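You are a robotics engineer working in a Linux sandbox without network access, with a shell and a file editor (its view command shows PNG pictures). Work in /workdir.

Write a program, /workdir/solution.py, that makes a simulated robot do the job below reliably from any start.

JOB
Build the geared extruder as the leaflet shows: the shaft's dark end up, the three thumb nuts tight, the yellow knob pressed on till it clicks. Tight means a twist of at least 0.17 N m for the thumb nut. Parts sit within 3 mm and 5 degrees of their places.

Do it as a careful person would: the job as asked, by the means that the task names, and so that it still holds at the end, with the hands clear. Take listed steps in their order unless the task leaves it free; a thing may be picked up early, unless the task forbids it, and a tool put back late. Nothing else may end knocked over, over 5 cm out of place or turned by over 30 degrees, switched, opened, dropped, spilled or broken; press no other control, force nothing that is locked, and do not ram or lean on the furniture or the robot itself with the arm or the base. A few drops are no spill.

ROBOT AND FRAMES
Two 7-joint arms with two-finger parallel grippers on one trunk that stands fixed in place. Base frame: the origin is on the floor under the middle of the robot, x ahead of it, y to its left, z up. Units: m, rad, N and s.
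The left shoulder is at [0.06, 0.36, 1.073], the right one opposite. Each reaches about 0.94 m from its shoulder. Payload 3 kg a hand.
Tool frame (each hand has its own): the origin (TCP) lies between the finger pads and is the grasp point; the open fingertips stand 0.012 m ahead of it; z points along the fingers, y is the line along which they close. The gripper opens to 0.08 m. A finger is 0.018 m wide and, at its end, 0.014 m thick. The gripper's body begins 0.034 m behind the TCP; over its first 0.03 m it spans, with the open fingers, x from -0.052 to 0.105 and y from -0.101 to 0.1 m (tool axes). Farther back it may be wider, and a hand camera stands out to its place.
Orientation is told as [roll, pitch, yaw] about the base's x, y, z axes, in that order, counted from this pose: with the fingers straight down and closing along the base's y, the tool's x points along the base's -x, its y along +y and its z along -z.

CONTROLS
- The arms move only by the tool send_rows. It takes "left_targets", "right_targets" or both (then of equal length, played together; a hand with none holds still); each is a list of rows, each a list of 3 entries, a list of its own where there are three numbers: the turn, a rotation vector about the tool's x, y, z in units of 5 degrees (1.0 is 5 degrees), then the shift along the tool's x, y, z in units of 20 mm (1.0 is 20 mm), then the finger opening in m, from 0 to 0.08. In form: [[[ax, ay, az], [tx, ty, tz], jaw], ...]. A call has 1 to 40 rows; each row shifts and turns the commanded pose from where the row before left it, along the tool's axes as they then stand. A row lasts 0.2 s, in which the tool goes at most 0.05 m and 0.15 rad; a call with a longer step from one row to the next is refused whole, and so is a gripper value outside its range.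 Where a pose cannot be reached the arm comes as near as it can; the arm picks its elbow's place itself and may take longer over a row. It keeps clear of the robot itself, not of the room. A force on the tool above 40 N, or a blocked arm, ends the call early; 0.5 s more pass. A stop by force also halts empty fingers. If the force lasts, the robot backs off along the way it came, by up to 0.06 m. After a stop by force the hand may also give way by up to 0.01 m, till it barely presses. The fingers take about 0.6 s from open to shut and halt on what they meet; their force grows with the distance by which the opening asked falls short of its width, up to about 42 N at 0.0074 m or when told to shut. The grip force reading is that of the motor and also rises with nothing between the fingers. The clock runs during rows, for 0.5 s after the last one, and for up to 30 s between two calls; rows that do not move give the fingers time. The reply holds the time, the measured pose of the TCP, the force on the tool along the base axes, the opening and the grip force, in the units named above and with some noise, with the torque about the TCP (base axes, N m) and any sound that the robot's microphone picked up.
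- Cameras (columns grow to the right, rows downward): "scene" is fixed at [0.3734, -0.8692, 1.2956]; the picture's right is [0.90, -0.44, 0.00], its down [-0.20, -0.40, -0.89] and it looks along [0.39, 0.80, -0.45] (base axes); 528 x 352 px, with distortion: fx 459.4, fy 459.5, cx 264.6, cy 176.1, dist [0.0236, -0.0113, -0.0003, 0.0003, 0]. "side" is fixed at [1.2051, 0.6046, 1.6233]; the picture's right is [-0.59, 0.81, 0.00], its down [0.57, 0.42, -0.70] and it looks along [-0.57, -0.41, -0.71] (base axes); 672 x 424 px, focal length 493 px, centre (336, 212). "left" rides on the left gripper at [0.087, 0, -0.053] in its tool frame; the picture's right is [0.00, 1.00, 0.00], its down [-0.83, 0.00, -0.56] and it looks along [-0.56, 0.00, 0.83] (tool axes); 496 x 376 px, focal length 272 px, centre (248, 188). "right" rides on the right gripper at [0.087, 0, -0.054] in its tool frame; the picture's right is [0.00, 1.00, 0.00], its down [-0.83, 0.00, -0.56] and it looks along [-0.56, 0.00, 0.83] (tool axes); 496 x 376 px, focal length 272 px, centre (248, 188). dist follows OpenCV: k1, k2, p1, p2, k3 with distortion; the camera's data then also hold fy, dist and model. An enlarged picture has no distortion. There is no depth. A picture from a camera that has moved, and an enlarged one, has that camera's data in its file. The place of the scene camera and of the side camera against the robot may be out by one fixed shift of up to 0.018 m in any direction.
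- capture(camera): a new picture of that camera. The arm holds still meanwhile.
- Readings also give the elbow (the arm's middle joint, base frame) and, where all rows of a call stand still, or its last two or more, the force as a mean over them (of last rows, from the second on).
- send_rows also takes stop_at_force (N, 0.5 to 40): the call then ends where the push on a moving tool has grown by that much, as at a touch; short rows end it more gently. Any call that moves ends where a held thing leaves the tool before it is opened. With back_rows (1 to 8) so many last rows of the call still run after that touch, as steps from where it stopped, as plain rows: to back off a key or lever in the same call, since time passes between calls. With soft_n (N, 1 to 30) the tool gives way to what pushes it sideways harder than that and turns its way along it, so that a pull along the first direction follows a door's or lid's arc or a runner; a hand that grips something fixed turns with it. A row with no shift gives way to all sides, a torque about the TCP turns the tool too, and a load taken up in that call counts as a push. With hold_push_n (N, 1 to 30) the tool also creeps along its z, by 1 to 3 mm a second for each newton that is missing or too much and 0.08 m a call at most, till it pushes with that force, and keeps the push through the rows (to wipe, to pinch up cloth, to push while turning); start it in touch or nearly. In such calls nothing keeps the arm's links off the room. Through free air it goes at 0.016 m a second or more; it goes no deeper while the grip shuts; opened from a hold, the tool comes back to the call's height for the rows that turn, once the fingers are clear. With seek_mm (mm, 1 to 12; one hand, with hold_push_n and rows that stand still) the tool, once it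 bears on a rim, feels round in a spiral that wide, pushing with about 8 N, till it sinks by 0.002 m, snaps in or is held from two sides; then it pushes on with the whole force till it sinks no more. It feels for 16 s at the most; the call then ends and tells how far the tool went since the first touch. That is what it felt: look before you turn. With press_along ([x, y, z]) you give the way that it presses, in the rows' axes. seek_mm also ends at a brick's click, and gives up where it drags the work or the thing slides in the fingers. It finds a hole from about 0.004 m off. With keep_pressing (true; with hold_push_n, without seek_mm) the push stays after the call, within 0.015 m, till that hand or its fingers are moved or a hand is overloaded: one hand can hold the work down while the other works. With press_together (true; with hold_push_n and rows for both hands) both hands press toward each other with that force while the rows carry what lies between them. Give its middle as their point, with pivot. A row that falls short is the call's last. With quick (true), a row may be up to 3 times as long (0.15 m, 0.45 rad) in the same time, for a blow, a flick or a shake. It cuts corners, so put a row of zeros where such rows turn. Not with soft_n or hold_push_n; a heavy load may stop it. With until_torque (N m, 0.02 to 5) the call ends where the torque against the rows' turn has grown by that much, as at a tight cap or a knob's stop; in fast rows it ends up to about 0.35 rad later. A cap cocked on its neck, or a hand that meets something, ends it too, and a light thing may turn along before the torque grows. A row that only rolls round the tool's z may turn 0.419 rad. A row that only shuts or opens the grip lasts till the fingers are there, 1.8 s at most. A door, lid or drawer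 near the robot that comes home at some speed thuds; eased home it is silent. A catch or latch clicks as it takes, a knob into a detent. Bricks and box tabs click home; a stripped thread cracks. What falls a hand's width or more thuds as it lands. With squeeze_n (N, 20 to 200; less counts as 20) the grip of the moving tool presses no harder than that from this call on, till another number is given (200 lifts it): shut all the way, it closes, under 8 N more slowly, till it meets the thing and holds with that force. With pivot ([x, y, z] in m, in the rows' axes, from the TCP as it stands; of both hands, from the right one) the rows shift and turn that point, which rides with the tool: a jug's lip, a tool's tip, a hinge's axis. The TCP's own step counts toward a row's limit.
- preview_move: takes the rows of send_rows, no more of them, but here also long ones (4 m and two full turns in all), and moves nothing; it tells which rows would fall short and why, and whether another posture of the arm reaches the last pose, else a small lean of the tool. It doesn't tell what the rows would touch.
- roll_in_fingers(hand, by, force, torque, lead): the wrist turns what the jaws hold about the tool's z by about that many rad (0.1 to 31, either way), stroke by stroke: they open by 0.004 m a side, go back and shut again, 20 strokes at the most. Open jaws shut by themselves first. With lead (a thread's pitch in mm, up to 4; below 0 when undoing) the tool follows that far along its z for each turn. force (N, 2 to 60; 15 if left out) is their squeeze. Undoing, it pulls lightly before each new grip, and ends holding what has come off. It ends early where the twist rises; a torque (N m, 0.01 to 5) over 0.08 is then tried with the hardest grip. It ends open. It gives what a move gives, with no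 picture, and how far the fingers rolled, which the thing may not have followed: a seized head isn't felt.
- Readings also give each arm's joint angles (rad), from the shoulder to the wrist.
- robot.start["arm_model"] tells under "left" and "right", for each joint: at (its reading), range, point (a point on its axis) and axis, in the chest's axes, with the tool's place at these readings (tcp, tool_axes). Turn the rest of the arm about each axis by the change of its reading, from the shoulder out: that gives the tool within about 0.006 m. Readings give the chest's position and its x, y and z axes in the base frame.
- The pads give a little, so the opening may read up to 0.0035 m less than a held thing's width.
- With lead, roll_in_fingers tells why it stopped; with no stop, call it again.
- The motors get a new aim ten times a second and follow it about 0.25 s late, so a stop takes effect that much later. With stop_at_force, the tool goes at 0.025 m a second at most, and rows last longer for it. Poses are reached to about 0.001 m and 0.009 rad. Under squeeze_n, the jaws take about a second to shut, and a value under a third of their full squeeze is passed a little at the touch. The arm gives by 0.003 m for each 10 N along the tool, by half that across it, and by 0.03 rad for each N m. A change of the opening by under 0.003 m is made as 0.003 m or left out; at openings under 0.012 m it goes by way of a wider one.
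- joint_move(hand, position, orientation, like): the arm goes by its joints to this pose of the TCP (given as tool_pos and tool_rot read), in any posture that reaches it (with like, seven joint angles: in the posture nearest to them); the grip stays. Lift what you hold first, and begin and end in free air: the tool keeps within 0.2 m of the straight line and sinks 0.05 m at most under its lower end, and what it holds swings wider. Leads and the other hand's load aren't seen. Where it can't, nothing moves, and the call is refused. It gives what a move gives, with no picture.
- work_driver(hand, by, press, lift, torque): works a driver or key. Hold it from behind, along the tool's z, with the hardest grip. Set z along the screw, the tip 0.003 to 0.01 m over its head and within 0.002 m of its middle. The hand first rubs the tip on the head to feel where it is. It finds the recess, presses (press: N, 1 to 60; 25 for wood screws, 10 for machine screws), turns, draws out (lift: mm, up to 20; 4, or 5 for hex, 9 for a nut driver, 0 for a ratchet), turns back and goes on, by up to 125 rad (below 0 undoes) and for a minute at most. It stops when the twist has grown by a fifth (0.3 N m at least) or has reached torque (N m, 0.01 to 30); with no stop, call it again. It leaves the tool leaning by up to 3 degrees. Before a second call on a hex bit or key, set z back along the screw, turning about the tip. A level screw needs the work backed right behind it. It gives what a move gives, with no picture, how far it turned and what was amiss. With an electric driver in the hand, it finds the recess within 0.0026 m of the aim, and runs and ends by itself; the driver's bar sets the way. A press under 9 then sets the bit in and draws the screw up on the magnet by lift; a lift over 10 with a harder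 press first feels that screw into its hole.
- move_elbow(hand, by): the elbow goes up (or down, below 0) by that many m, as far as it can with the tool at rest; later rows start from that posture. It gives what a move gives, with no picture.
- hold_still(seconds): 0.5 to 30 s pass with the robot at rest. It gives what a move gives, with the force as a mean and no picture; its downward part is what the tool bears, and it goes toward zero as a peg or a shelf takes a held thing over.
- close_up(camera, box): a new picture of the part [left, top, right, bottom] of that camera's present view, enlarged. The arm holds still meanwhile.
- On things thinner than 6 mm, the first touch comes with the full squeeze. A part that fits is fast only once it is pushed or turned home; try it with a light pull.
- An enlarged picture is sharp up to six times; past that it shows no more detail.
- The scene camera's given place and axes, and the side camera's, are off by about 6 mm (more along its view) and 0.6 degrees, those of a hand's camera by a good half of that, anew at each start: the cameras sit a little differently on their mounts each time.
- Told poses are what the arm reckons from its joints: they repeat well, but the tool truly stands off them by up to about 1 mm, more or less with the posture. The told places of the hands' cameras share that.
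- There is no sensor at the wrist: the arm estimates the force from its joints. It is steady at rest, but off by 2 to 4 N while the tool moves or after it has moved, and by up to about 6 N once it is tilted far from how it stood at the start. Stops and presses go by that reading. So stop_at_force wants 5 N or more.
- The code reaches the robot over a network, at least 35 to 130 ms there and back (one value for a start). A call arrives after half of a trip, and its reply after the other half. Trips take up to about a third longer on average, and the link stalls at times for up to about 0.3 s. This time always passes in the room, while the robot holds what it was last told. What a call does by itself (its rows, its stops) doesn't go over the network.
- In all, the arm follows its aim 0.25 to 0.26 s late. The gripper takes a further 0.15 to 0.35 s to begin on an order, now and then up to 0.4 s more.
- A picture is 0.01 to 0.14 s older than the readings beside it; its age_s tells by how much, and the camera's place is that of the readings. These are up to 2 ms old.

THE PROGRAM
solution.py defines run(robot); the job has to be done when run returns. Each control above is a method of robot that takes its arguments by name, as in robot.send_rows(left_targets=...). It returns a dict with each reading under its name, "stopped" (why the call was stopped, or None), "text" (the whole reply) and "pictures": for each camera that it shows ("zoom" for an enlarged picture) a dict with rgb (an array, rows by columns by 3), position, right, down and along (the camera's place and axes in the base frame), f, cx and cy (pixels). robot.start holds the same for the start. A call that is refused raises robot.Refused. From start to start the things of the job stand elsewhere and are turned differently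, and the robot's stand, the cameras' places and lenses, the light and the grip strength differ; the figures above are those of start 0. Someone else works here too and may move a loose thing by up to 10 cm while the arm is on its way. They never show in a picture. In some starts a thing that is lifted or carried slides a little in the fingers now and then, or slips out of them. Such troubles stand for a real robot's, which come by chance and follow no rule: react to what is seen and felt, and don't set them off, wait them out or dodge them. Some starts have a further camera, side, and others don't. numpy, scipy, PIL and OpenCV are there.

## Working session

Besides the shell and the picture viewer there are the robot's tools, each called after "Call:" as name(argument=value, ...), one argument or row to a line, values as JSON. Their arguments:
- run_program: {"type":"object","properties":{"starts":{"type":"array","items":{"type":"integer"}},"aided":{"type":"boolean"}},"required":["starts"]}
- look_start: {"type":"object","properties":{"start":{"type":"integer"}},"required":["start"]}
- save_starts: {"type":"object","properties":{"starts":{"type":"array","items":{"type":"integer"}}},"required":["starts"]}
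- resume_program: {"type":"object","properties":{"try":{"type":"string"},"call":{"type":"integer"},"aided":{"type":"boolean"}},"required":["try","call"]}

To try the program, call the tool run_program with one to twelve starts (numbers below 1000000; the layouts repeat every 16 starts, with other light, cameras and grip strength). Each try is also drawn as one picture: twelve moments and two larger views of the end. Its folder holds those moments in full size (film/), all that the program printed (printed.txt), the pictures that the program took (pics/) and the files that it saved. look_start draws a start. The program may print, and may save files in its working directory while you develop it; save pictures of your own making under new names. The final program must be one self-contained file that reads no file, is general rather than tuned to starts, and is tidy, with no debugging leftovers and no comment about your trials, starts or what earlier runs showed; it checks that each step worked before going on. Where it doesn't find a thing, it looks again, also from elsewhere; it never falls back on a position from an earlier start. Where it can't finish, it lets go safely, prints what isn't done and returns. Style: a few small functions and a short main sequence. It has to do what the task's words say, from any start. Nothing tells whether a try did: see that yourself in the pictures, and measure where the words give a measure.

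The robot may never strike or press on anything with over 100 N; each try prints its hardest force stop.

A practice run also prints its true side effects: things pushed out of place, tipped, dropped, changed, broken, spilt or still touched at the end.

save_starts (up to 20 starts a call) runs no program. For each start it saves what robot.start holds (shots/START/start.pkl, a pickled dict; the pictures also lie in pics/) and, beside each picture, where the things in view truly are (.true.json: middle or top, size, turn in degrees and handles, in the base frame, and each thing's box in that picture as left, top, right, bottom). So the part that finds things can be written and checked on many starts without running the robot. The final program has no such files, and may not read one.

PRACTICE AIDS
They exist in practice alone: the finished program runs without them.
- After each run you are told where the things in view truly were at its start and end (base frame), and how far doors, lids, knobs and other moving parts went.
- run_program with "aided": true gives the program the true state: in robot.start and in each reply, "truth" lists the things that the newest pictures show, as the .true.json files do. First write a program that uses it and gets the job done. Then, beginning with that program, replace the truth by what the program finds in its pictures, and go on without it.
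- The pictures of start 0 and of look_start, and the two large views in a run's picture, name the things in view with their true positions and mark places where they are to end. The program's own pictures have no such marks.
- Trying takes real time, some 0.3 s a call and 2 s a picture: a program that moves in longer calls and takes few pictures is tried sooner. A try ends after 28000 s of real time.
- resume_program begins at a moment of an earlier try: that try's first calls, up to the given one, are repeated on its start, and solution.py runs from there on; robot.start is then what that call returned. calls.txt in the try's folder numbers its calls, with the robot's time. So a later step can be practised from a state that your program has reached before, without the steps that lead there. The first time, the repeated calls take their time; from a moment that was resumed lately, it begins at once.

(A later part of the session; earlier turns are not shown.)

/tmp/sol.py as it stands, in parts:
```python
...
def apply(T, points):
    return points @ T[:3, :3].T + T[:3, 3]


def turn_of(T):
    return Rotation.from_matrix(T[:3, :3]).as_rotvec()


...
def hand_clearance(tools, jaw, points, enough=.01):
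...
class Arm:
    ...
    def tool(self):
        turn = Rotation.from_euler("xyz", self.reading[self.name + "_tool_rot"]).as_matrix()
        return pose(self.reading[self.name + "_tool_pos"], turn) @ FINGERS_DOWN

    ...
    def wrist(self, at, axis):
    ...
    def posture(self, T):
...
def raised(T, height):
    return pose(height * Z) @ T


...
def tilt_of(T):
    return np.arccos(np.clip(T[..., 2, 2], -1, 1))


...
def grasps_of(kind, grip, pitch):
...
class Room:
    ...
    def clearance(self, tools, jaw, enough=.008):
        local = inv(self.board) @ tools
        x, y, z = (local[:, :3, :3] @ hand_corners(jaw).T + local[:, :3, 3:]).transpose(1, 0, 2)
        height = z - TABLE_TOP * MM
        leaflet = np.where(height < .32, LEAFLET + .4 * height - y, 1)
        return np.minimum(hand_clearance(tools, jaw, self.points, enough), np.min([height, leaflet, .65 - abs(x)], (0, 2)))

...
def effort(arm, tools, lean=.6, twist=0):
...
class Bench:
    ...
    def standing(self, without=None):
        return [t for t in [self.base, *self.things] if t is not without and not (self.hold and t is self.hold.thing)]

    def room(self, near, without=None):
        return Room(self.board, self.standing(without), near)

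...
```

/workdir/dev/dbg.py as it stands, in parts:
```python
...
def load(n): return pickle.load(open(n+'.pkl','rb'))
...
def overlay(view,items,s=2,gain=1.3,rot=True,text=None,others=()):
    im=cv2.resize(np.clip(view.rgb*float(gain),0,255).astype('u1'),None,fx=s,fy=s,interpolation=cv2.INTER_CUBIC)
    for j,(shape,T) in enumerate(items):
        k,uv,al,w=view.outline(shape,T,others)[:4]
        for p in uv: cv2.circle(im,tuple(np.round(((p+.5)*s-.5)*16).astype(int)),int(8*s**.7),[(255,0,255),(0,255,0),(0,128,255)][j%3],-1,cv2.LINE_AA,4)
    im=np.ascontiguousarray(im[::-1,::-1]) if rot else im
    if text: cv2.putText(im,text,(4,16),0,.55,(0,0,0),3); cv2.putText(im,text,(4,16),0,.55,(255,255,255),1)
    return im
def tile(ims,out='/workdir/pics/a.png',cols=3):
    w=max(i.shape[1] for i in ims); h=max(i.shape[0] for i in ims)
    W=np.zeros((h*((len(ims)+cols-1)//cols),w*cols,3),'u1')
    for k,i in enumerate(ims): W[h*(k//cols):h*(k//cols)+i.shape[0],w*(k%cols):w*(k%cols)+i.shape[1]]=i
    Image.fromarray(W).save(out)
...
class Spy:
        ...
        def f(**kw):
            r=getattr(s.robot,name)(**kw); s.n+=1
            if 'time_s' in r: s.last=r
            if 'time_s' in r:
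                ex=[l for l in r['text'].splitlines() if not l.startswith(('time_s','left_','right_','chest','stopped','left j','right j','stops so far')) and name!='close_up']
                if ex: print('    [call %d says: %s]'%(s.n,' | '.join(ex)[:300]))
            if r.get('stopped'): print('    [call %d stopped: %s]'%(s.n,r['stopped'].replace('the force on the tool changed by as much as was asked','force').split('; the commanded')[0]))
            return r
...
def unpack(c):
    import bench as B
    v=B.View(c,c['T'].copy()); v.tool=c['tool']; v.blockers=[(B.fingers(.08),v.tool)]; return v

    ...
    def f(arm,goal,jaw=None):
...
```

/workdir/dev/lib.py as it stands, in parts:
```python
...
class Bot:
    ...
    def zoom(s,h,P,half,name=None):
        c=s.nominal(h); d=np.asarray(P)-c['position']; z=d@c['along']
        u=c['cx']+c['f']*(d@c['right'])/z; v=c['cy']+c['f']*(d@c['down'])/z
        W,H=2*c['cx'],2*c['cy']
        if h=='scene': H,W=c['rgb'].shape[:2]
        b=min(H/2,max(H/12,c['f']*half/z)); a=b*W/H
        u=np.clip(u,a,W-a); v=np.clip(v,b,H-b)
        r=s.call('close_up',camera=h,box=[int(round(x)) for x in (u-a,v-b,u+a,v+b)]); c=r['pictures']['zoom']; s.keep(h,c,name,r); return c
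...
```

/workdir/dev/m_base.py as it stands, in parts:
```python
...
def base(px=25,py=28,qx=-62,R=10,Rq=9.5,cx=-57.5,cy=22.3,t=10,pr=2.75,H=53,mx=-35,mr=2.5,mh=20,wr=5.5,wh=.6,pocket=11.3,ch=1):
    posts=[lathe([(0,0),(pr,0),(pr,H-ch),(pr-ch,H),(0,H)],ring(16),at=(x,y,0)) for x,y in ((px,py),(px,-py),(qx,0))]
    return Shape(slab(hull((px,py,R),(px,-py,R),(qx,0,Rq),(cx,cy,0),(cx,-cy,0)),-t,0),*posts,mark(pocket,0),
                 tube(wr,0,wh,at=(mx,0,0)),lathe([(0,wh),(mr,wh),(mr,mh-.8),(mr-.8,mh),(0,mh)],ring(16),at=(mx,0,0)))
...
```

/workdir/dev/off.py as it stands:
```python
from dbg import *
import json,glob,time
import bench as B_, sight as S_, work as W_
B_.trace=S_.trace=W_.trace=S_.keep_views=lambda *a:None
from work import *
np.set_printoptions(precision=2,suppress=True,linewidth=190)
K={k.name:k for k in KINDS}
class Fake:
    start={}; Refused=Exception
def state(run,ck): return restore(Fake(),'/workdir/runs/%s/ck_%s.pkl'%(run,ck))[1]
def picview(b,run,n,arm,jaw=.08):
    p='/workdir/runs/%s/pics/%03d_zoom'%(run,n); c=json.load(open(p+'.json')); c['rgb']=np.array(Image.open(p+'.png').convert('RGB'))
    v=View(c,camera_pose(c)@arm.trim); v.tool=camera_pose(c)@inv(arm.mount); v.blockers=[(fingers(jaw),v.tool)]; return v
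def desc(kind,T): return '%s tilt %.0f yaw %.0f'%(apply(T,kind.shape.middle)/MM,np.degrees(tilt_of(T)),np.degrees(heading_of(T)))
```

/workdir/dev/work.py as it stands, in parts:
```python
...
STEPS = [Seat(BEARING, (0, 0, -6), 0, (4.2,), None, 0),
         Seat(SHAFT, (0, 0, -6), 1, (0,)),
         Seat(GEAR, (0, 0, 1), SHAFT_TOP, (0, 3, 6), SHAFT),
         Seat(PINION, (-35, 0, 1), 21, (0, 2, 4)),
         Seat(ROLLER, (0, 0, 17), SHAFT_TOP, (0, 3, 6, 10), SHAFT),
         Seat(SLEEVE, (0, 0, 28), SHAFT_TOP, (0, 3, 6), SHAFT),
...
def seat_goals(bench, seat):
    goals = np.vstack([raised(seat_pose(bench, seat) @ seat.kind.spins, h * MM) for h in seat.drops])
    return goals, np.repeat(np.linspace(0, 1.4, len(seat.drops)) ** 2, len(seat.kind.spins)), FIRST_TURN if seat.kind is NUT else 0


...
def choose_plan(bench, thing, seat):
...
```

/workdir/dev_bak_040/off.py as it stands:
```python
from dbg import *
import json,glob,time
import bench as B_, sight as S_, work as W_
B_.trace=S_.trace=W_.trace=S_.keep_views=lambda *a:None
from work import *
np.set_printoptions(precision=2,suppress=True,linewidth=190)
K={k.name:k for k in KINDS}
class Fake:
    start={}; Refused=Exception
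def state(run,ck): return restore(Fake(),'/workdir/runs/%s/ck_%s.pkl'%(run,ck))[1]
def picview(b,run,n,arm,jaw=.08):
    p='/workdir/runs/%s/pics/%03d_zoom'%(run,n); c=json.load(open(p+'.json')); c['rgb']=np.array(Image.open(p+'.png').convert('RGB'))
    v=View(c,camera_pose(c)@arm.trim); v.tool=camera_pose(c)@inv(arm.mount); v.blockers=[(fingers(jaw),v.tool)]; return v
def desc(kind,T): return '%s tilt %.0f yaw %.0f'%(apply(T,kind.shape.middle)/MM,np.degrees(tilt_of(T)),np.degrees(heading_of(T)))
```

```bash
cd /workdir/runs; for d in 02[5-9]_* 03[0-9]_* 04[01]_*; do [ -f $d/log.txt ] && sed -n '/checkpoint 10 /,/checkpoint 11 /p' $d/log.txt | python3 -c "
import sys,re
o=[]
for l in sys.stdin:
    v=[x.split() for x in re.findall(r'\[([-0-9., e]+)\]',l)]
    w=l.split()
    if not w: continue
    if 'direct' in l: o.append('|%s L%s'%(w[2][0],re.search(r'lean \d+>(\d+)',l)[1]))
    elif w[0] in('slid','shoved','pushed'): o.append('%s%s'%(w[0][:2],v[0][2])+('/F%s %s'%(v[2][2],re.search(r'g\d+',l)[0]) if w[0]=='slid' else ''))
    elif w[0]=='feel': o.append('f')
    elif w[0]=='seated': o.append('=%.1f'%float(v[0][2]))
if o: print('$d',' '.join(o)[:150])
"; done
```

```text
033_start64 |l L16 sl30.7/F0.3 g28 f sl0.1/F0.7 g29 sh3.1 =-0.3
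033_start67 |l L0 sl0.9/F3.5 g23 f f f sh3. =5.1 pu4.1 =3.5 pu0.4 =-0.5
037_start80 |l L12 sl0.8/F5.3 g35 f f sh2. =2.3 pu1.1 =0.5
037_start81 |r L0 sl0.6/F1.9 g41 f sh2.9 =2.8 pu0.2 =0.5
037_start83 |l L0 sl0.8/F3.4 g38 f f sh3.3 =3.1 pu2.3 =2.0 pu1.1 =0.7
037_start84 |r L0 sl0.2/F-1.7 g36 sh2.3 =3.1 pu0.7 =0.2
037_start90 |l L22 |r L15 sl0.8/F3.7 g34 f sh2.5 =2.6 pu1.1 =0.1
037_start94 |l L22 sl0.7/F2.6 g37 f sh2.3 =2.2 pu0. =0.5
037_start95 |r L0 sl0.7/F5.5 g37 f sh3.2 =5.5 pu4.9 =4.9 pu4.3 =4.3 pu3.7 =3.8 pu3.5 =3.1 =3.2 pu2.9 =2.5 pu2. =2.0 pu1.6 =1.2 pu0.5 =0.0
040_start103 |l L16 sl1.1/F3.9 g26 f sh2.3 =14.1 |r L4 |r L16 |r L16 sl0.3/F1.0 g26 sh2.7 =6.0 pu0. =0.1
040_start104 |r L0 sl0./F4.7 g23 sh1.9 =2.6 pu0.1 =-0.0
040_start108 |l L22 sl0.6/F2.8 g36 f sh7.1 =11.1 pu0.1 =0.1
040_start82 |r L22 sl0.5/F0.8 g43 sh4.1 =4.1 pu0.5 =0.1
040_start85 |l L22 sl1.1/F3.1 g40 f f f sh3.2 =2.8 pu0.2 =0.2
040_start90 |l L22 sl-0.3/F1.7 g34 sh2.4 =3.3 pu0.2 =0.5
040_start91 |l L22 sl0./F2.2 g33 sh3.3 =5.7 pu-0.6 =0.2
040_start95 |r L22 sl0.7/F4.7 g37 f f sh2.3 =4.8 pu0.4 =0.0
040_start97 |r L0 sl0.7/F2.7 g43 f sh2.4 =3.5 pu0.1 =0.5
040_start99 |l L0 sl0.3/F2.2 g35 sh2.9 =4.2 pu0.6 =0.1
041_start10 |l L22 sl0.7/F1.8 g34 f sh2.5 =6.1 pu1.1 =0.2
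041_start15 |r L1 |r L29 sl0.3/F5.0 g30 sh3.7 =6.4 pu5.8 =6.3 pu5.8 =6.2 pu5.6 =6.2 pu5.8 =6.1 =6.1 pu5.9 =6.2 pu6. =6.0 pu5.9 =6.1 pu5.9 =6.0 =6.0 pu6.3 =6.0 pu6
041_start4 |r L22 sl0.4/F1.7 g44 sh2.6 =3.9 pu0.7 =0.2
041_start7 |l L16 sl0.8/F1.1 g27 f f f sh3.9 =5.8 pu5.7 =6.1 pu5.7 =6.1 pu5.9 =6.1 pu5.7 =6.0 =5.9 pu5.6 =6.1 pu5.8 =6.1 pu5.6 =6.0 pu5.7 =6.0 =5.8 pu6. =6.1 pu5
041_start9 |l L22 sl1.7/F4.2 g25 f f f f sh10.1 =10.3 |r L16 sl-0.7/F-0.5 g26 sh3. =0.1Traceback (most recent call last):
  File "<string>", line 9, in <module>
    elif w[0] in('slid','shoved','pushed'): o.append('%s%s'%(w[0][:2],v[0][2])+('/F%s %s'%(v[2][2],re.search(r'g\d+',l)[0]) if w[0]=='slid' else ''))
                                                                                                   ~~~~~~~~~~~~~~~~~~~~^^^
TypeError: 'NoneType' object is not subscriptable
Traceback (most recent call last):
  File "<string>", line 9, in <module>
    elif w[0] in('slid','shoved','pushed'): o.append('%s%s'%(w[0][:2],v[0][2])+('/F%s %s'%(v[2][2],re.search(r'g\d+',l)[0]) if w[0]=='slid' else ''))
                                                                                                   ~~~~~~~~~~~~~~~~~~~~^^^
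TypeError: 'NoneType' object is not subscriptable
Traceback (most recent call last):
  File "<string>", line 9, in <module>
    elif w[0] in('slid','shoved','pushed'): o.append('%s%s'%(w[0][:2],v[0][2])+('/F%s %s'%(v[2][2],re.search(r'g\d+',l)[0]) if w[0]=='slid' else ''))
                                                                                                   ~~~~~~~~~~~~~~~~~~~~^^^
TypeError: 'NoneType' object is not subscriptable
```

```bash
cd /workdir/dev; for s in 7 15 10; do ./lg 041_start$s "SABOTAGE cover" | grep "^ v.*cover\|cover direct\|cover staging" | head -4; done; cat > t_vr.py <<'E'
from off import *
ims=[]
for a in sys.argv[1:]:
    r,n=a.split('/'); f=sorted(glob.glob('/workdir/runs/%s/%s*.pkl'%(r,n)))[-1][:-4]; c=load(f)
    for j,p in enumerate(c['views']):
        v=unpack(p); ims.append(cv2.resize(overlay(v,[(K[c['kind']].shape,c['found'][2] if 'found' in c else c['T'])][:j!=1],s=1,text=r+' '+f.split('/')[-1]),None,fx=.9,fy=.9))
tile(ims)
E
python3 t_vr.py "041_start7/v*cover" "041_start15/v*cover" "041_start10/v*cover"
```

```text
 v093_cover score 0.73 weight 123 at [712.7 8.8 753.2] tilt 179.4 low 8.2
 v094_cover score 0.60 weight 138 at [712.4 8.8 753.7] tilt 0.0 low 9.1
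cover direct right cost 3.7 g 3.2 tilt 0>0 lean 4>4 w18 tcp [20.7 -24.2 11. ] z 36.6 closing -139 post [0.61, -0.04, 0.61, 0.41] [0.68, 0.03, 0.96, -0
 v089_cover score 0.00 weight -0 at [732. -93.9 798.3] tilt 125.0 low 12.2
 v091_cover score 0.77 weight 218 at [706.3 -89.5 753.3] tilt 0.0 low 8.8
cover direct right cost 3.5 g 3.2 tilt 0>0 lean 0>0 w18 tcp [20.2 -23.5 11.9] z 36.6 closing -139 post [0.58, -0.0, 0.6, 0.17] [0.66, 0.0, 0.96, -0.4]
 v094_cover score 0.00 weight -0 at [735.7 -53.9 788.6] tilt 132.2 low 16.5
 v096_cover score 0.81 weight 190 at [702.9 -60. 753.5] tilt 179.5 low 8.5
cover staging left cost 18.5 g 2.5 tilt 179>105 lean 53>23 w18 tcp [23.3 27.2 -2.5] z -8.0 closing -0 post [0.62, 1.75, 0.57, -0.77] [0.69, -0.21, 1.3
 v098_cover score 0.82 weight 119 at [647. -10. 762.4] tilt 90.1 low 0.0
```

View /workdir/pics/a.png

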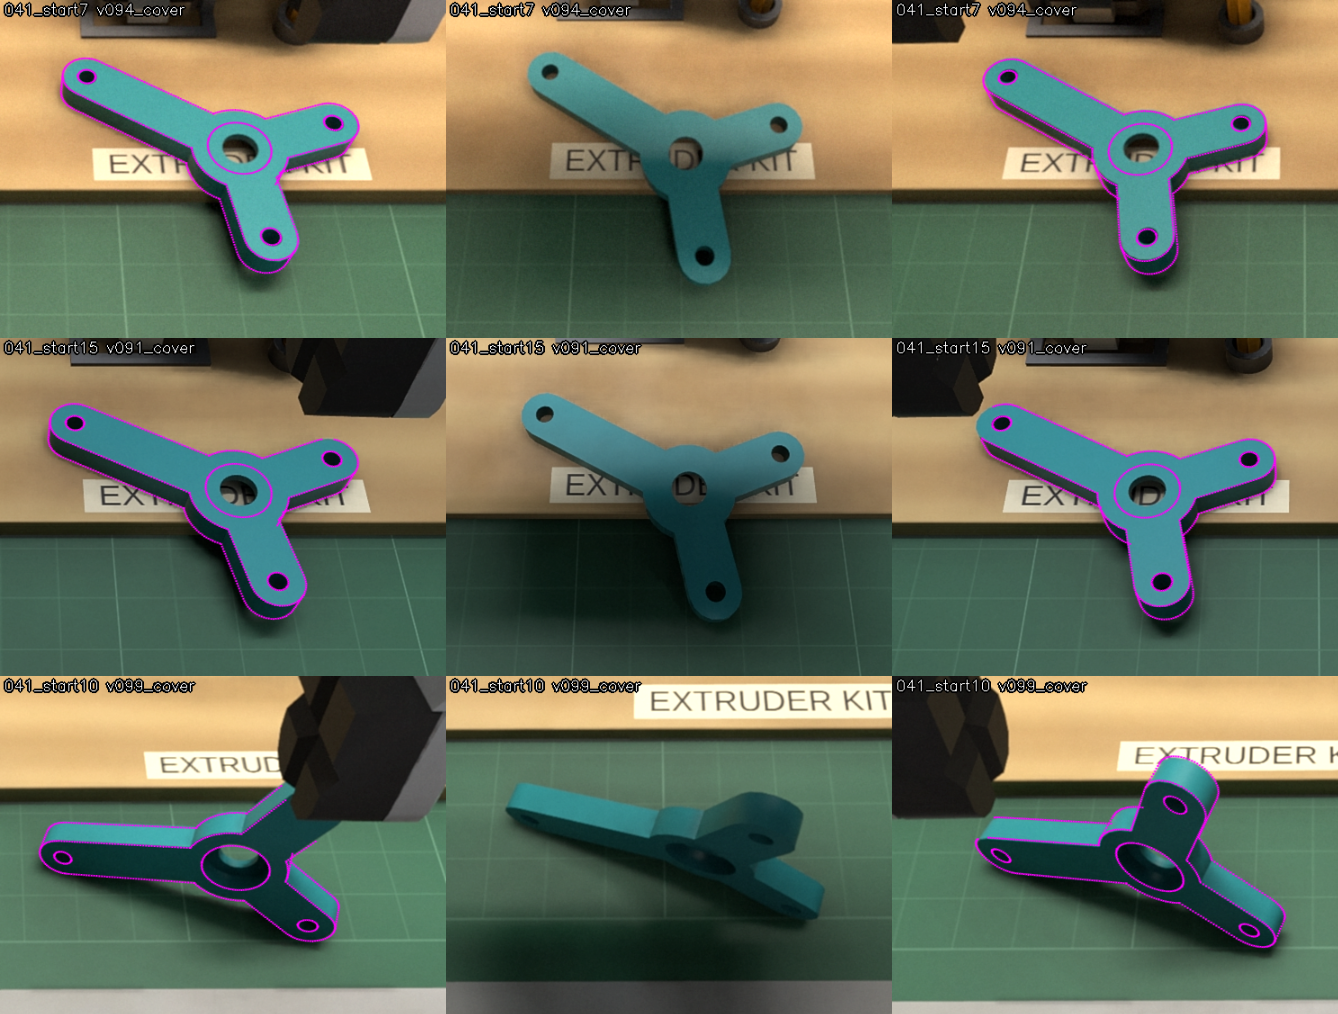

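```bash
cd /workdir; cat > solution.py <<'E'
def run(robot):
    for k,v in robot.start.items():
        if k.startswith(('left_','right_','text')): print(k,v)
E
ls runs/041_start8 | head -8; ls runs/041_start8/pics | tail -32 | tr '\n' ' '; python3 - <<'E'
import json,glob
for f in sorted(glob.glob('/workdir/runs/041_start8/pics/*zoom.json'))[-17:]:
    c=json.load(open(f)); print(f[-13:],c['position'],c['along'],c['right'])
E
```

```text
calls.txt
f001_base.jpg
f002_base.jpg
f003_base.jpg
f004_base.jpg
f005_base.jpg
f006_base.jpg
f007_base.jpg
117_zoom.json 117_zoom.png 119_zoom.json 119_zoom.png 121_zoom.json 121_zoom.png 123_zoom.json 123_zoom.png 125_zoom.json 125_zoom.png 128_zoom.json 128_zoom.png 130_zoom.json 130_zoom.png 132_zoom.json 132_zoom.png 134_zoom.json 134_zoom.png 137_zoom.json 137_zoom.png 139_zoom.json 139_zoom.png 141_zoom.json 141_zoom.png 144_zoom.json 144_zoom.png 148_zoom.json 148_zoom.png 151_zoom.json 151_zoom.png 155_zoom.json 155_zoom.png 113_zoom.json [0.5684, -0.0434, 0.9829] [0.4403, -0.0011, -0.8978] [0.0001, 1.0, -0.0012]
117_zoom.json [0.5808, -0.561, 0.9814] [0.4433, -0.0009, -0.8964] [0.0036, 1.0, 0.0008]
119_zoom.json [0.6811, -0.4905, 0.9818] [0.4434, -0.0006, -0.8963] [0.0032, 1.0, 0.0009]
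121_zoom.json [0.5806, -0.4218, 0.9826] [0.4423, 0.0036, -0.8968] [-0.0041, 1.0, 0.0019]
123_zoom.json [0.514, -0.4532, 0.982] [0.442, 0.0035, -0.897] [-0.0038, 1.0, 0.002]
125_zoom.json [0.6142, -0.3831, 0.9818] [0.4406, 0.0017, -0.8978] [-0.0017, 1.0, 0.0011]
128_zoom.json [0.514, -0.3135, 0.9826] [0.4403, 0.0018, -0.8979] [-0.0016, 1.0, 0.0012]
130_zoom.json [0.4744, -0.3644, 0.9825] [0.4402, 0.0018, -0.898] [-0.0017, 1.0, 0.0012]
132_zoom.json [0.5743, -0.4355, 0.9825] [0.4404, 0.0014, -0.8978] [-0.0015, 1.0, 0.0008]
134_zoom.json [0.4735, -0.5031, 0.9826] [0.4395, -0.002, -0.8983] [0.0061, 1.0, 0.0008]
137_zoom.json [0.582, -0.0829, 0.9822] [0.4395, -0.0016, -0.8982] [0.006, 1.0, 0.0011]
139_zoom.json [0.6787, -0.0151, 0.9818] [0.4454, 0.0052, -0.8954] [-0.0027, 1.0, 0.0044]
141_zoom.json [0.6507, 0.0108, 0.9831] [0.4345, -0.0019, -0.9007] [-0.0013, 1.0, -0.0027]
144_zoom.json [0.4836, 0.2866, 0.9831] [0.4411, 0.0002, -0.8975] [-0.0002, 1.0, 0.0001]
148_zoom.json [0.5832, 0.2166, 0.9825] [0.4415, -0.0002, -0.8972] [-0.0002, 1.0, -0.0003]
151_zoom.json [0.4839, 0.1465, 0.9824] [0.4413, 0.0, -0.8974] [-0.0002, 1.0, -0.0001]
155_zoom.json [0.5368, 0.1361, 0.9824] [0.4407, -0.0002, -0.8977] [0.0005, 1.0, 0.0]
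```

Call:
resume_program(
  try="041_start8",
  call=120,
)

```text
start 8: the program ran to its end; ended at 203 s after 0 calls; force stops 0; side effects: none; picture: runs/042_start8/film.png
truly, at the start (base frame, m): sealed bearing middle [0.745, 0.025, 0.758], turned -90.0 degrees; sealed bearing middle [0.745, 0.085, 0.758], turned -90.0 degrees; sealed bearing middle [0.745, 0.145, 0.758], turned -90.0 degrees; drive shaft middle [0.745, 0.205, 0.78], turned -90.0 degrees; large gear middle [0.82, 0.11, 0.763], turned -90.0 degrees; pinion middle [0.765, -0.013, 0.758], turned -134.0 degrees; brass drive roller middle [0.661, 0.215, 0.745], turned 50.0 degrees; nylon sleeve middle [0.855, 0.195, 0.759], turned -90.0 degrees; idler bridge middle [0.785, -0.22, 0.767], turned -90.0 degrees; long spacer middle [0.724, -0.062, 0.767], turned -96.0 degrees; bearing cover middle [0.835, -0.324, 0.763], turned -90.0 degrees; thumb nut middle [0.781, -0.49, 0.747], turned 74.0 degrees; thumb nut middle [0.693, -0.382, 0.756], turned -107.0 degrees; thumb nut middle [0.653, -0.434, 0.747], turned -63.0 degrees; feed knob middle [0.699, -0.335, 0.757], turned -25.0 degrees; extruder base middle [0.795, -0.096, 0.8], turned -90.0 degrees
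truly, at the end (base frame, m): sealed bearing middle [0.745, 0.025, 0.758], turned -90.0 degrees; sealed bearing middle [0.745, 0.085, 0.758], turned -90.0 degrees; sealed bearing middle [0.745, 0.145, 0.758], turned -90.0 degrees; drive shaft middle [0.745, 0.205, 0.78], turned -90.0 degrees; large gear middle [0.82, 0.11, 0.763], turned -90.0 degrees; pinion middle [0.765, -0.013, 0.758], turned -134.0 degrees; brass drive roller middle [0.661, 0.215, 0.745], turned 50.0 degrees; nylon sleeve middle [0.855, 0.195, 0.759], turned -90.0 degrees; idler bridge middle [0.785, -0.22, 0.767], turned -90.0 degrees; long spacer middle [0.724, -0.062, 0.767], turned -96.0 degrees; bearing cover middle [0.835, -0.324, 0.763], turned -90.0 degrees; thumb nut middle [0.781, -0.49, 0.747], turned 74.0 degrees; thumb nut middle [0.693, -0.382, 0.756], turned -107.0 degrees; thumb nut middle [0.653, -0.434, 0.747], turned -63.0 degrees; feed knob middle [0.699, -0.335, 0.757], turned -25.0 degrees; extruder base middle [0.795, -0.096, 0.8], turned -90.0 degrees
text time_s: 203.3
left_tool_pos: [0.6195, 0.5497, 1.0205]
left_tool_rot: [0.002, -0.002, 0.871]
left_force: [0.4, 0.8, 1.3]
left_wrist_torque: [0.02, 0.14, -0.01]
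left_width: 0.0799
left_grasp_force: 0.1
left_joint angles: [0.195, 0.204, -0.548, 1.976, 0.124, 0.993, 0.459]
left_elbow: [0.1991, 0.376, 1.3682]
right_tool_pos: [0.7301, 0.0098, 0.9183]
right_tool_rot: [-0.004, 0.146, 0.0]
right_force: [-0.9, 0.0, -0.8]
right_wrist_torque: [0.21, -0.21, -0.33]
right_width: 0.0799
right_grasp_force: 0.1
right_joint angles: [0.48, 1.424, 0.082, 0.11, -0.016, 1.74, 0.496]
right_elbow: [0.3451, -0.2041, 1.0379]
right hand out of reach, approached as far as the arm can: row 2 (row 2: joint 4 at its end (1 is at the shoulder); short by 0.056 m and 0.07 rad)
right joints allow a turn about the tool's z of: [1.571, -4.014]
chest position: [-0.0, -0.0, 1.0728]
chest axes: [[1.0, 0.0, 0.0], [0.0, 1.0, 0.0], [0.0, 0.0, 1.0]]
left_tool_pos [0.6195, 0.5497, 1.0205]
left_tool_rot [0.002, -0.002, 0.871]
left_force [0.4, 0.8, 1.3]
left_wrist_torque [0.02, 0.14, -0.01]
left_width 0.0799
left_grasp_force 0.1
left_joint angles [0.195, 0.204, -0.548, 1.976, 0.124, 0.993, 0.459]
left_elbow [0.1991, 0.376, 1.3682]
right_tool_pos [0.7301, 0.0098, 0.9183]
right_tool_rot [-0.004, 0.146, 0.0]
right_force [-0.9, 0.0, -0.8]
right_wrist_torque [0.21, -0.21, -0.33]
right_width 0.0799
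right_grasp_force 0.1
right_joint angles [0.48, 1.424, 0.082, 0.11, -0.016, 1.74, 0.496]
right_elbow [0.3451, -0.2041, 1.0379]
```

```bash
cd /workdir/dev; ./lg 041_start10 "SABOTAGE knob" | head -14; grep -A3 "_knob score" ../runs/041_start10/log.txt | grep "at grasp\|stopped" | tail -4 | cut -c1-170; grep -h "^bearing direct.*z 26.1" ../runs/04[01]*/log.txt | cut -c1-170; cat > t_why.py <<'E'
from off import *
b=state('041_start13',8); seat=STEPS[8]
print(b.base.T[:3,3],np.degrees(turn_of(b.base.T)))
for t in b.things:
    if t.seat: print(t.kind.name,(inv(b.base.T)@t.T)[:3,3]/MM-t.seat.at,np.degrees(tilt_of(t.T)))
t=min((t for t in b.things if t.kind is BEARING and not t.seat),key=lambda t:t.T[1,3])
goals,costs,_=seat_goals(b,seat); room=b.room(goals[0,:3,3],t)
for arm in b.arms:
  for pitch in PITCHES[abs(PITCHES)<.6]:
    for g in grasps_of(BEARING,BEARING.grips[0],pitch)[:40]:
        tools=goals@g.tool; e=effort(arm,tools,.55); c=room.clearance(tools,g.width+2*GAP)
        c[~np.isfinite(e)]=-1; k=np.argmax(c)
        if c[k]>.0001: print(arm.name,round(np.degrees(pitch)),g.tool[:3,3]/MM,'g %.1f e %.1f c %.2f'%(g.cost,e[k],c[k]/MM),k,np.round(room.clearance(np.array([raised(tools[k],h) for h in (.005, .012, .025, .04, .06)]),g.width+2*GAP)/MM,1))
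E
python3 t_why.py | head -50
```

```text
SABOTAGE knob [70. 22. 103.]
The knob: dropped on purpose.
 v211_knob score 0.85 weight 95 at [823.6 -122.6 757.8] tilt 0.0 low 10.9
 v212_knob score 0.82 weight 88 at [823.6 -122.5 757.7] tilt 0.0 low 10.8
knob direct right cost 6.4 g 2.5 tilt 0>0 lean 44>44 w25 tcp [1. 0.4 23.9] z 48.5 closing -23 post [0.67, 1.17, 0.64, 1.26] [0.64, -1.12, 0.61, -1.39]
 f213_knob score 0.70 moved [0.37 -0.83 0.1 ] tilt 0.9
The knob: the fingers cannot get round it.
 v215_knob score 0.84 weight 92 at [824.1 -122.5 757.4] tilt 0.0 low 10.5
knob direct right cost 6.4 g 2.5 tilt 0>0 lean 44>44 w25 tcp [1. 0.4 23.9] z 48.5 closing -22 post [0.67, 1.17, 0.64, 1.27] [0.64, -1.12, 0.6, -1.39] 
 f216_knob score 0.72 moved [-0.08 -0.67 0.13] tilt 0.8
The knob: the fingers cannot get round it.
 v218_knob score 0.83 weight 90 at [823.5 -122.6 758. ] tilt 0.0 low 11.1
knob direct right cost 6.3 g 2.5 tilt 0>0 lean 44>44 w25 tcp [1. 0.4 23.9] z 48.5 closing -23 post [0.67, 1.17, 0.64, 1.26] [0.64, -1.13, 0.6, -1.39] 
 f219_knob score 0.82 moved [0.41 -0.62 0.27] tilt 0.9
    [call 1301 stopped: stopped in row 14 (right hand): force]
   at grasp [ 0.2 -1.  28.1] [ 0.1  0.4 -0. ] F [0.1, 1.2, 1.5] w 0.0347 g0 c1301 t2368 
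    [call 1401 stopped: stopped in row 14 (right hand): force]
   at grasp [-0.3 -0.5 29.1] [-0.  -0.1  0.2] F [-1.7, 1.9, 1.1] w 0.035 g0 c1401 t2559 
bearing direct right cost 7.4 g 3.1 tilt 0>0 lean 8>8 w22 tcp [ 3.3  0.  16.3] z 26.1 closing 135 post [0.7, 0.0, 0.82, -0.04] [0.71, -0.15, 1.11, 1.3] call 388 cpu 139
bearing direct right cost 5.5 g 3.1 tilt 0>0 lean 8>8 w22 tcp [ 3.3  0.  16.3] z 26.1 closing 135 post [0.71, -0.01, 0.94, 0.07] [0.67, -0.16, 0.93, 1.2] call 363 cpu 98
bearing direct right cost 7.6 g 3.7 tilt 0>0 lean 4>4 w22 tcp [-5.9  0.  15.8] z 26.1 closing -135 post [0.7, 0.0, 0.9, -0.04] [0.7, 0.03, 1.03, -0.41] call 458 cpu 193
bearing direct right cost 5.4 g 3.1 tilt 0>0 lean 8>8 w22 tcp [ 3.3  0.  16.3] z 26.1 closing 135 post [0.71, -0.01, 0.94, 0.04] [0.67, -0.16, 0.92, 1.19] call 363 cpu 13
bearing direct right cost 7.5 g 3.7 tilt 0>0 lean 4>4 w22 tcp [-5.9  0.  15.8] z 26.1 closing -135 post [0.7, -0.01, 0.92, 0.11] [0.7, 0.03, 1.03, -0.39] call 422 cpu 184
bearing direct right cost 5.9 g 3.1 tilt 1>0 lean 9>8 w22 tcp [ 3.3  0.  16.3] z 26.1 closing 135 post [0.7, -0.04, 0.82, 0.17] [0.69, -0.16, 0.99, 1.25] call 474 cpu 260
bearing direct right cost 4.9 g 2.9 tilt 0>0 lean 4>4 w22 tcp [ 4.1  0.  15.8] z 26.1 closing 142 post [0.68, -0.02, 0.79, 0.19] [0.69, -0.07, 1.03, 1.06] call 441 cpu 16
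bearing direct right cost 5.4 g 3.1 tilt 0>0 lean 8>8 w22 tcp [ 3.3  0.  16.3] z 26.1 closing 135 post [0.71, -0.01, 0.94, 0.06] [0.67, -0.16, 0.92, 1.19] call 573 cpu 18
bearing direct right cost 5.5 g 3.1 tilt 0>0 lean 8>8 w22 tcp [ 3.3  0.  16.3] z 26.1 closing 135 post [0.71, 0.01, 0.94, -0.08] [0.67, -0.16, 0.92, 1.19] call 377 cpu 14
bearing direct left cost 4.7 g 2.9 tilt 0>0 lean 4>4 w22 tcp [ 4.1  0.  15.8] z 26.1 closing 135 post [0.61, 0.1, 0.66, 1.24] [0.7, -0.03, 1.01, -0.43] call 359 cpu 159
bearing direct right cost 5.2 g 2.9 tilt 0>0 lean 4>4 w22 tcp [ 4.1  0.  15.8] z 26.1 closing 135 post [0.68, 0.07, 0.84, -0.92] [0.69, -0.08, 1.05, 1.19] call 435 cpu 19
bearing direct right cost 6.4 g 3.1 tilt 0>0 lean 8>8 w22 tcp [-3.3  0.  16.3] z 26.1 closing -135 post [0.71, -0.03, 0.96, -2.94] [0.71, -0.07, 1.29, -0.45] call 398 cpu
bearing direct right cost 5.5 g 3.1 tilt 0>0 lean 8>8 w22 tcp [ 3.3  0.  16.3] z 26.1 closing 135 post [0.71, 0.01, 0.94, -0.08] [0.67, -0.16, 0.92, 1.2] call 473 cpu 417
bearing direct right cost 5.5 g 3.1 tilt 0>0 lean 8>8 w22 tcp [-3.3  0.  16.3] z 26.1 closing -45 post [0.69, -0.15, 1.03, -1.13] [0.67, -0.16, 0.92, -1.94] call 527 cpu 
bearing direct right cost 7.8 g 3.7 tilt 0>0 lean 4>4 w22 tcp [-5.9  0.  15.8] z 26.1 closing -135 post [0.7, -0.01, 0.91, -0.03] [0.7, 0.03, 1.03, -0.39] call 415 cpu 23
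bearing direct right cost 6.5 g 3.6 tilt 0>0 lean 8>8 w22 tcp [ 5.8  0.  16.3] z 26.1 closing 142 post [0.7, 0.0, 0.82, -0.04] [0.71, -0.14, 1.09, 1.15] call 558 cpu 256
[0.8  0.04 0.8 ] [ -0.     0.13 -91.  ]
large gear [0.48 0.43 0.  ] 0.07808521655868193
idler bridge [-0.04  0.25  0.07] 0.5792539845627944
bearing [ 0.02 -0.05  0.57] 0.4680557169922424
brass roller [0.37 0.83 0.1 ] 0.08066705722968578
shaft [0.14 0.33 0.23] 1.6694553471613014
long spacer [-0.68  0.36  0.07] 0.4316801986554474
pinion [0.1  0.11 0.15] 0.17779132627205282
nylon sleeve [-0.03  0.38  0.21] 0.5099799753680119
```

```bash
cd /workdir/dev; sed -i 's/if c\[k\]>.0001/if c[k]>-.0008/' t_why.py; python3 t_why.py | tail -n +10 | sort -k11 | head -20; cat > t_why2.py <<'E'
from off import *
b=state('041_start10',14); t=next(t for t in b.things if t.kind is KNOB); c=load('/workdir/runs/041_start10/f219_knob'); t.T=c['T']
plan,d=choose_plan(b,t,STEPS[14]); tool=plan.start@plan.grasp.tool; print(tool)
room=b.room(t.middle,t)
for h in (0,.01,.02,.028,.04):
    T=raised(tool,h); print(h,room.clearance(T[None],.035,.05)/MM)
    for o in b.standing(t):
        g=hand_clearance(T[None],.035,apply(o.T,o.kind.cloud),.05)[0]
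        if g<.02: print('   ',o.kind.name,round(g/MM,1))
print(plan.arm.wrist(tool[:3,3],tool[:3,2]))
ims=[overlay(unpack(p),[],s=1) for p in c['views']]; tile(ims)
E
python3 t_why2.py; ls ../runs/041_start10/film; grep -n "^1301\|^1401" ../runs/041_start10/calls.txt
```

```text
left -29 [-11.01   0.    11.21] g 3.6 e 0.8 c -0.67 15 [-1.2  2.3  2.3  8.   8. ]
right -29 [-11.01   0.    11.21] g 3.6 e 1.7 c -0.67 15 [-1.2  2.3  2.3  8.   8. ]
left 29 [11.01  0.   11.21] g 3.6 e 0.8 c -0.67 39 [-1.2  2.3  2.3  8.   8. ]
right 29 [11.01  0.   11.21] g 3.6 e 1.8 c -0.67 39 [-1.2  2.3  2.3  8.   8. ]
left -12 [ 2.42  0.   14.  ] g 1.9 e 0.3 c -0.54 5 [0.2 2.2 4.2 8.  8. ]
left -4 [ 1.64  0.   14.7 ] g 1.9 e 41.1 c -0.16 5 [0.2 2.5 3.4 8.  8. ]
left -8 [ 3.27  0.   13.53] g 1.9 e 0.6 c -0.55 5 [0.3 3.2 4.5 8.  8. ]
left -8 [ 0.77  0.   15.23] g 2.1 e 0.5 c -0.65 5 [0.  1.6 3.4 8.  8. ]
[[-0.33 -0.91  0.23  0.82]
 [-0.75  0.41  0.53 -0.12]
 [-0.58  0.   -0.82  0.78]
 [ 0.    0.    0.    1.  ]]
0 [1.98]
    base 4.3
    large gear 14.9
    idler bridge 5.4
    bearing 14.5
    thumb nut 5.9
    cover 3.0
    thumb nut 9.7
0.01 [1.52]
    base 2.5
    large gear 10.1
    idler bridge 5.4
    bearing 12.6
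    bearing 19.3
    thumb nut 1.5
    cover 5.9
    thumb nut 3.9
0.02 [-0.61]
    base -0.6
    large gear 7.4
    idler bridge 5.4
    bearing 11.9
    bearing 15.5
    thumb nut 3.6
    cover 4.5
    thumb nut 2.8
0.028 [-1.4]
    base -1.4
    large gear 4.3
    idler bridge 6.6
    bearing 8.3
    bearing 12.9
    thumb nut 10.2
    shaft 17.4
    cover 2.9
    thumb nut 6.1
0.04 [1.23]
    base 6.8
    large gear 4.3
    idler bridge 1.2
    bearing 5.2
    bearing 17.8
    thumb nut 17.3
    shaft 16.7
    cover 9.2
    thumb nut 1.8
(array([ 0.71,  0.19, -0.67]), array([-0.9 ,  0.44,  0.02]), array([0.67]))
00_0s.png
01_49s.png
02_163s.png
03_263s.png
04_407s.png
05_627s.png
06_860s.png
07_1132s.png
08_1395s.png
09_1732s.png
10_2131s.png
11_2563s.png
1301:1301 2367.5 s send_rows
1401:1401 2559.2 s send_rows
```

```bash
cd /workdir/dev; cat > t_why.py <<'E'
from off import *
for run in ('041_start13','041_start7'):
  b=state(run,8); seat=STEPS[8]
  t=min((t for t in b.things if t.kind is BEARING and not t.seat),key=lambda t:t.T[1,3])
  goals,costs,_=seat_goals(b,seat); room=b.room(goals[0,:3,3],t); print(run,goals[0,:3,3])
  for pitch in PITCHES[abs(PITCHES)<.4]:
    best=[]
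    for g in grasps_of(BEARING,BEARING.grips[0],pitch):
        tools=goals@g.tool; c=room.clearance(tools,g.width+2*GAP)
        for k in np.argsort(-c)[:4]: best.append((c[k],k,g))
    for c,k,g in sorted(best,key=lambda x:-x[0])[:2 if pitch>=0 else 0]:
        T=goals[k]@g.tool
        print(round(np.degrees(pitch)),g.tool[:3,3]/MM,'g %.1f c %.2f'%(g.cost,c/MM),k,[np.round(a.posture(T),3) for a in b.arms],[(o.kind.name[:5],round(float(hand_clearance(T[None],.0256,apply(o.T,o.kind.cloud))[0]/MM),1)) for o in b.standing(t) if o.kind in (SHAFT,SLEEVE,IDLER,ROLLER)])
E
python3 t_why.py
```

```text
041_start13 [0.79 0.02 0.82]
0 [-5.   0.  16.7] g 4.7 c 2.28 30 [array([ 0.73,  0.  ,  1.33, -3.5 ]), array([ 0.74,  0.  ,  1.33, -1.87])] [('idler', 2.3), ('brass', 2.3), ('shaft', 3.2), ('nylon', 2.7)]
0 [ 5.   0.  16.7] g 4.7 c 2.28 6 [array([ 0.73,  0.  ,  1.33, -0.36]), array([0.74, 0.  , 1.33, 1.27])] [('idler', 2.3), ('brass', 2.3), ('shaft', 3.2), ('nylon', 2.7)]
4 [-4.14  0.   15.8 ] g 2.9 c 1.74 18 [array([ 0.73, -0.07,  1.35,  1.18]), array([ 0.75, -0.02,  1.4 , -0.29])] [('idler', 1.7), ('brass', 3.3), ('shaft', 3.3), ('nylon', 2.8)]
4 [-6.64  0.   15.8 ] g 3.6 c 1.71 31 [array([ 0.72, -0.02,  1.18, -3.38]), array([ 0.73, -0.06,  1.29, -1.97])] [('idler', 1.7), ('brass', 2.8), ('shaft', 2.1), ('nylon', 2.7)]
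8 [-3.27  0.   16.33] g 3.1 c 1.77 18 [array([ 0.73, -0.13,  1.39,  1.15]), array([ 0.76, -0.04,  1.47, -0.28])] [('idler', 1.8), ('brass', 3.4), ('shaft', 2.2), ('nylon', 2.3)]
8 [-3.27  0.   17.13] g 4.6 c 1.73 18 [array([ 0.73, -0.13,  1.39,  1.15]), array([ 0.76, -0.04,  1.47, -0.28])] [('idler', 1.7), ('brass', 3.5), ('shaft', 2.5), ('nylon', 2.4)]
12 [-4.92  0.   17.6 ] g 4.8 c 1.60 17 [array([ 0.74, -0.18,  1.45,  1.  ]), array([ 0.78, -0.03,  1.55, -0.15])] [('idler', 1.8), ('brass', 4.4), ('shaft', 1.6), ('nylon', 2.6)]
12 [-4.92  0.   16.8 ] g 3.6 c 1.39 17 [array([ 0.74, -0.18,  1.44,  1.  ]), array([ 0.78, -0.03,  1.55, -0.15])] [('idler', 1.4), ('brass', 4.2), ('shaft', 1.4), ('nylon', 2.5)]
16 [-4.08  0.   16.1 ] g 3.0 c 0.23 18 [array([ 0.74, -0.26,  1.45,  1.1 ]), array([ 0.79, -0.07,  1.62, -0.27])] [('idler', 0.2), ('brass', 5.8), ('shaft', 0.5), ('nylon', 3.6)]
16 [-1.58  0.   17.2 ] g 3.7 c 0.04 19 [array([ 0.74, -0.27,  1.42,  1.22]), array([ 0.79, -0.11,  1.6 , -0.39])] [('idler', 0.0), ('brass', 5.3), ('shaft', 1.0), ('nylon', 3.1)]
22 [-2.85  0.   17.67] g 3.9 c -0.15 18 [array([ 0.76, -0.34,  1.51,  1.07]), array([ 0.81, -0.1 ,  1.72, -0.27])] [('idler', 0.4), ('brass', 6.2), ('shaft', -0.2), ('nylon', 3.2)]
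22 [-2.85  0.   18.47] g 5.0 c -0.15 18 [array([ 0.76, -0.34,  1.51,  1.07]), array([ 0.81, -0.1 ,  1.72, -0.27])] [('idler', 0.1), ('brass', 6.5), ('shaft', -0.2), ('nylon', 3.5)]
041_start7 [ 0.8  -0.04  0.82]
0 [-5.   0.  16.7] g 4.7 c 2.03 30 [array([ 0.75,  0.  ,  1.32, -3.43]), array([ 0.72, -0.  ,  1.28, -1.95])] [('idler', 2.0), ('brass', 2.5), ('nylon', 2.8), ('shaft', 4.1)]
0 [ 5.   0.  16.7] g 4.7 c 2.03 6 [array([ 0.75,  0.  ,  1.32, -0.29]), array([ 0.72, -0.  ,  1.28,  1.2 ])] [('idler', 2.0), ('brass', 2.5), ('nylon', 2.8), ('shaft', 4.1)]
4 [-4.14  0.   16.6 ] g 4.1 c 1.98 30 [array([ 0.74, -0.02,  1.25, -3.44]), array([ 0.71, -0.07,  1.17, -1.91])] [('idler', 2.0), ('brass', 2.5), ('nylon', 2.4), ('shaft', 2.4)]
4 [-4.14  0.   15.8 ] g 2.9 c 1.88 18 [array([ 0.75, -0.07,  1.35,  1.25]), array([ 0.73, -0.03,  1.39, -0.36])] [('idler', 1.9), ('brass', 3.7), ('nylon', 2.8), ('shaft', 4.6)]
8 [-3.27  0.   17.13] g 4.6 c 1.90 18 [array([ 0.76, -0.13,  1.37,  1.22]), array([ 0.74, -0.05,  1.47, -0.35])] [('idler', 1.9), ('brass', 4.0), ('nylon', 2.5), ('shaft', 2.8)]
8 [-3.27  0.   16.33] g 3.1 c 1.77 18 [array([ 0.76, -0.13,  1.37,  1.22]), array([ 0.74, -0.05,  1.47, -0.35])] [('idler', 1.8), ('brass', 3.8), ('nylon', 2.4), ('shaft', 2.7)]
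12 [-4.92  0.   17.6 ] g 4.8 c 1.91 17 [array([ 0.77, -0.19,  1.43,  1.07]), array([ 0.76, -0.05,  1.55, -0.22])] [('idler', 1.9), ('brass', 4.8), ('nylon', 2.7), ('shaft', 2.2)]
12 [-4.92  0.   16.8 ] g 3.6 c 1.36 17 [array([ 0.77, -0.19,  1.43,  1.07]), array([ 0.76, -0.05,  1.55, -0.22])] [('idler', 1.4), ('brass', 4.6), ('nylon', 2.5), ('shaft', 1.6)]
16 [-4.08  0.   18.  ] g 4.9 c 0.60 17 [array([ 0.77, -0.25,  1.47,  1.05]), array([ 0.77, -0.06,  1.62, -0.22])] [('idler', 1.8), ('brass', 5.0), ('nylon', 2.4), ('shaft', 0.6)]
16 [-4.08  0.   16.1 ] g 3.0 c 0.39 18 [array([ 0.77, -0.26,  1.43,  1.17]), array([ 0.77, -0.1 ,  1.61, -0.34])] [('idler', 0.4), ('brass', 6.2), ('nylon', 3.7), ('shaft', 1.1)]
22 [-2.85  0.   18.47] g 5.0 c -0.13 18 [array([ 0.77, -0.36,  1.48,  1.14]), array([ 0.79, -0.13,  1.71, -0.33])] [('idler', 0.2), ('brass', 7.0), ('nylon', 3.7), ('shaft', -0.1)]
22 [-2.85  0.   17.67] g 3.9 c -0.43 18 [array([ 0.77, -0.36,  1.48,  1.14]), array([ 0.79, -0.13,  1.71, -0.33])] [('idler', 0.5), ('brass', 6.7), ('nylon', 3.4), ('shaft', -0.4)]
```

```bash
cd /workdir/dev; cat t_plan.py truthy.py; grep -h "^[a-z ]* direct" ../runs/04[01]*/log.txt | python3 -c "
import sys,re,collections
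D=collections.defaultdict(list)
for l in sys.stdin:
    if 'tilt 0>' in l: D[l.split(' direct')[0]+(re.search(r' z \S+',l)[0] if 'bearing' in l else '')].append((float(re.search(r'cost (\S+)',l)[1]),float(re.findall(r'\[([0-9.]+), ',l)[-1])))
for k,v in D.items(): print(k,len(v),'cost',min(v)[0],max(v)[0],'stretch',max(x[1] for x in v))
"
```

```text
import sys,time
from dbg import *
from work import *
from truthy import *
np.set_printoptions(precision=1,suppress=True,linewidth=170)
REST={NUT:90,PINION:106,KNOB:57,SPACER:90}
def world(s):
    b=Bench(Robot(s)); K={k.name:k for k in KINDS}; L=layout(s)
    cover=[t for t in L if t['name']=='bearing cover'][0]; b.base=Thing(BASE,pose([.795,cover['centre'][1]+.209,.798],-np.pi/2*Z))
    for n,T,_,_ in pickle.load(open('/tmp/ref%d.pkl'%s,'rb')):
        k=K[n]; t=min((t for t in L if NAMES[t['name']] is k),key=lambda t:norm(t['centre']-T[:3,3])); tilt=t['tilt']
        if tilt==0 or (tilt==180 and k.reversible): T=pose(turn=heading_of(T)*Z)
        elif len(k.spins)>1:
            h=np.arctan2(T[1,2],T[0,2]); T=pose(turn=h*Z)@pose(turn=np.radians(tilt)*Y)@pose(turn=-np.radians(k.grips[0].heading)*Z)
        T=k.resting(T); T=pose(np.array(t['centre'])*(1,1,0)+max(.74,t['centre'][2]-apply(T,k.shape.middle)[2])*Z)@T; b.things.append(Thing(k,T))
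    return b
if __name__=='__main__':
  only=sys.argv[1].split(',')
  for s in map(int,sys.argv[2:]):
    b=world(s); print('layout',s,b.base.T[:3,3]*1e3)
    for seat in STEPS:
        thing=min((t for t in b.things if t.kind is seat.kind and not t.seat), key=lambda t: norm(t.middle - b.base.middle))
        for _ in range(4 if 'all' in only or thing.kind.name.split()[-1] in only or ('odd' in only and tilt_of(thing.T)>.05) else 0):
            try: plan,direct=choose_plan(b,thing,seat)
            except Trouble as e: print(thing.kind.name,'NO PLAN',np.degrees(tilt_of(thing.T))); break
            tell('plan',plan,direct,b,thing); thing.T=plan.goal
            if direct: break
            k=thing.kind; h=np.arctan2(thing.T[1,2],thing.T[0,2]); spot=np.r_[thing.middle[:2],.74]
            if tilt_of(thing.T)>.9 and k in REST: thing.T=pose(spot,h*Z)@k.resting(pose(turn=np.radians(REST[k])*Y)@pose(turn=-np.radians(k.grips[0].heading)*Z))
            elif tilt_of(thing.T)<.7: thing.T=pose(spot)@k.resting(pose(turn=heading_of(thing.T)*Z))
        thing.T=seat_pose(b,seat); thing.seat=seat
        if 'all' in only or 'push' in only:
            if seat.straddle is not None:
                try: plan_push(b,thing,seat)
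                except Trouble as e: print(e)
            if seat.kind is NUT: arm,g,st,sp=widest_stroke(b,thing,seat); print('   strokes',arm.name,'span %.0f'%np.degrees(sp),'pitch %.0f'%np.degrees(np.pi-tilt_of(g.tool)),g.tool[:3,3]/MM,'g %.1f'%g.cost)
import json,glob,pickle
from plan import *
NAMES={'sealed bearing':BEARING,'drive shaft':SHAFT,'large gear':GEAR,'pinion':PINION,'brass drive roller':ROLLER,'nylon sleeve':SLEEVE,'idler bridge':IDLER,'long spacer':SPACER,'bearing cover':COVER,'thumb nut':NUT,'feed knob':KNOB,'extruder base':BASE}
def layout(s):
    T={}
    for f in glob.glob(f'/workdir/shots/{s%16}/pics/*.true.json'):
        for t in json.load(open(f))['things']: T[(t['name'],tuple(t['centre']))]=t
    return [t for t in T.values() if t['name'] in NAMES]
def rough(t):
    k=NAMES[t['name']]; R=pose(turn=np.radians(t['yaw'])*Z)
    m=k.shape.middle if k is not BASE else np.array([-.019,0,.002])
    return k,pose(np.array(t['centre'])-R[:3,:3]@m,R[:3,:3])
class Robot:
    def __init__(s,n): s.start=pickle.load(open(f'/workdir/shots/{n%16}/start.pkl','rb'))
bearing z -1.8 24 cost 4.3 7.5 stretch 0.71
shaft 24 cost 0.9 3.0 stretch 0.7
large gear 17 cost 2.3 6.5 stretch 0.71
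pinion 24 cost 1.6 3.3 stretch 0.71
brass roller 23 cost 1.7 4.8 stretch 0.7
nylon sleeve 21 cost 2.7 5.0 stretch 0.7
long spacer 15 cost 0.9 1.9 stretch 0.7
idler bridge 12 cost 1.2 2.8 stretch 0.71
bearing z 26.1 15 cost 4.7 7.8 stretch 0.71
cover 19 cost 2.0 4.9 stretch 0.71
bearing z 43.6 17 cost 4.7 10.8 stretch 0.7
thumb nut 39 cost 1.1 3.8 stretch 0.7
knob 19 cost 2.7 6.4 stretch 0.68
```

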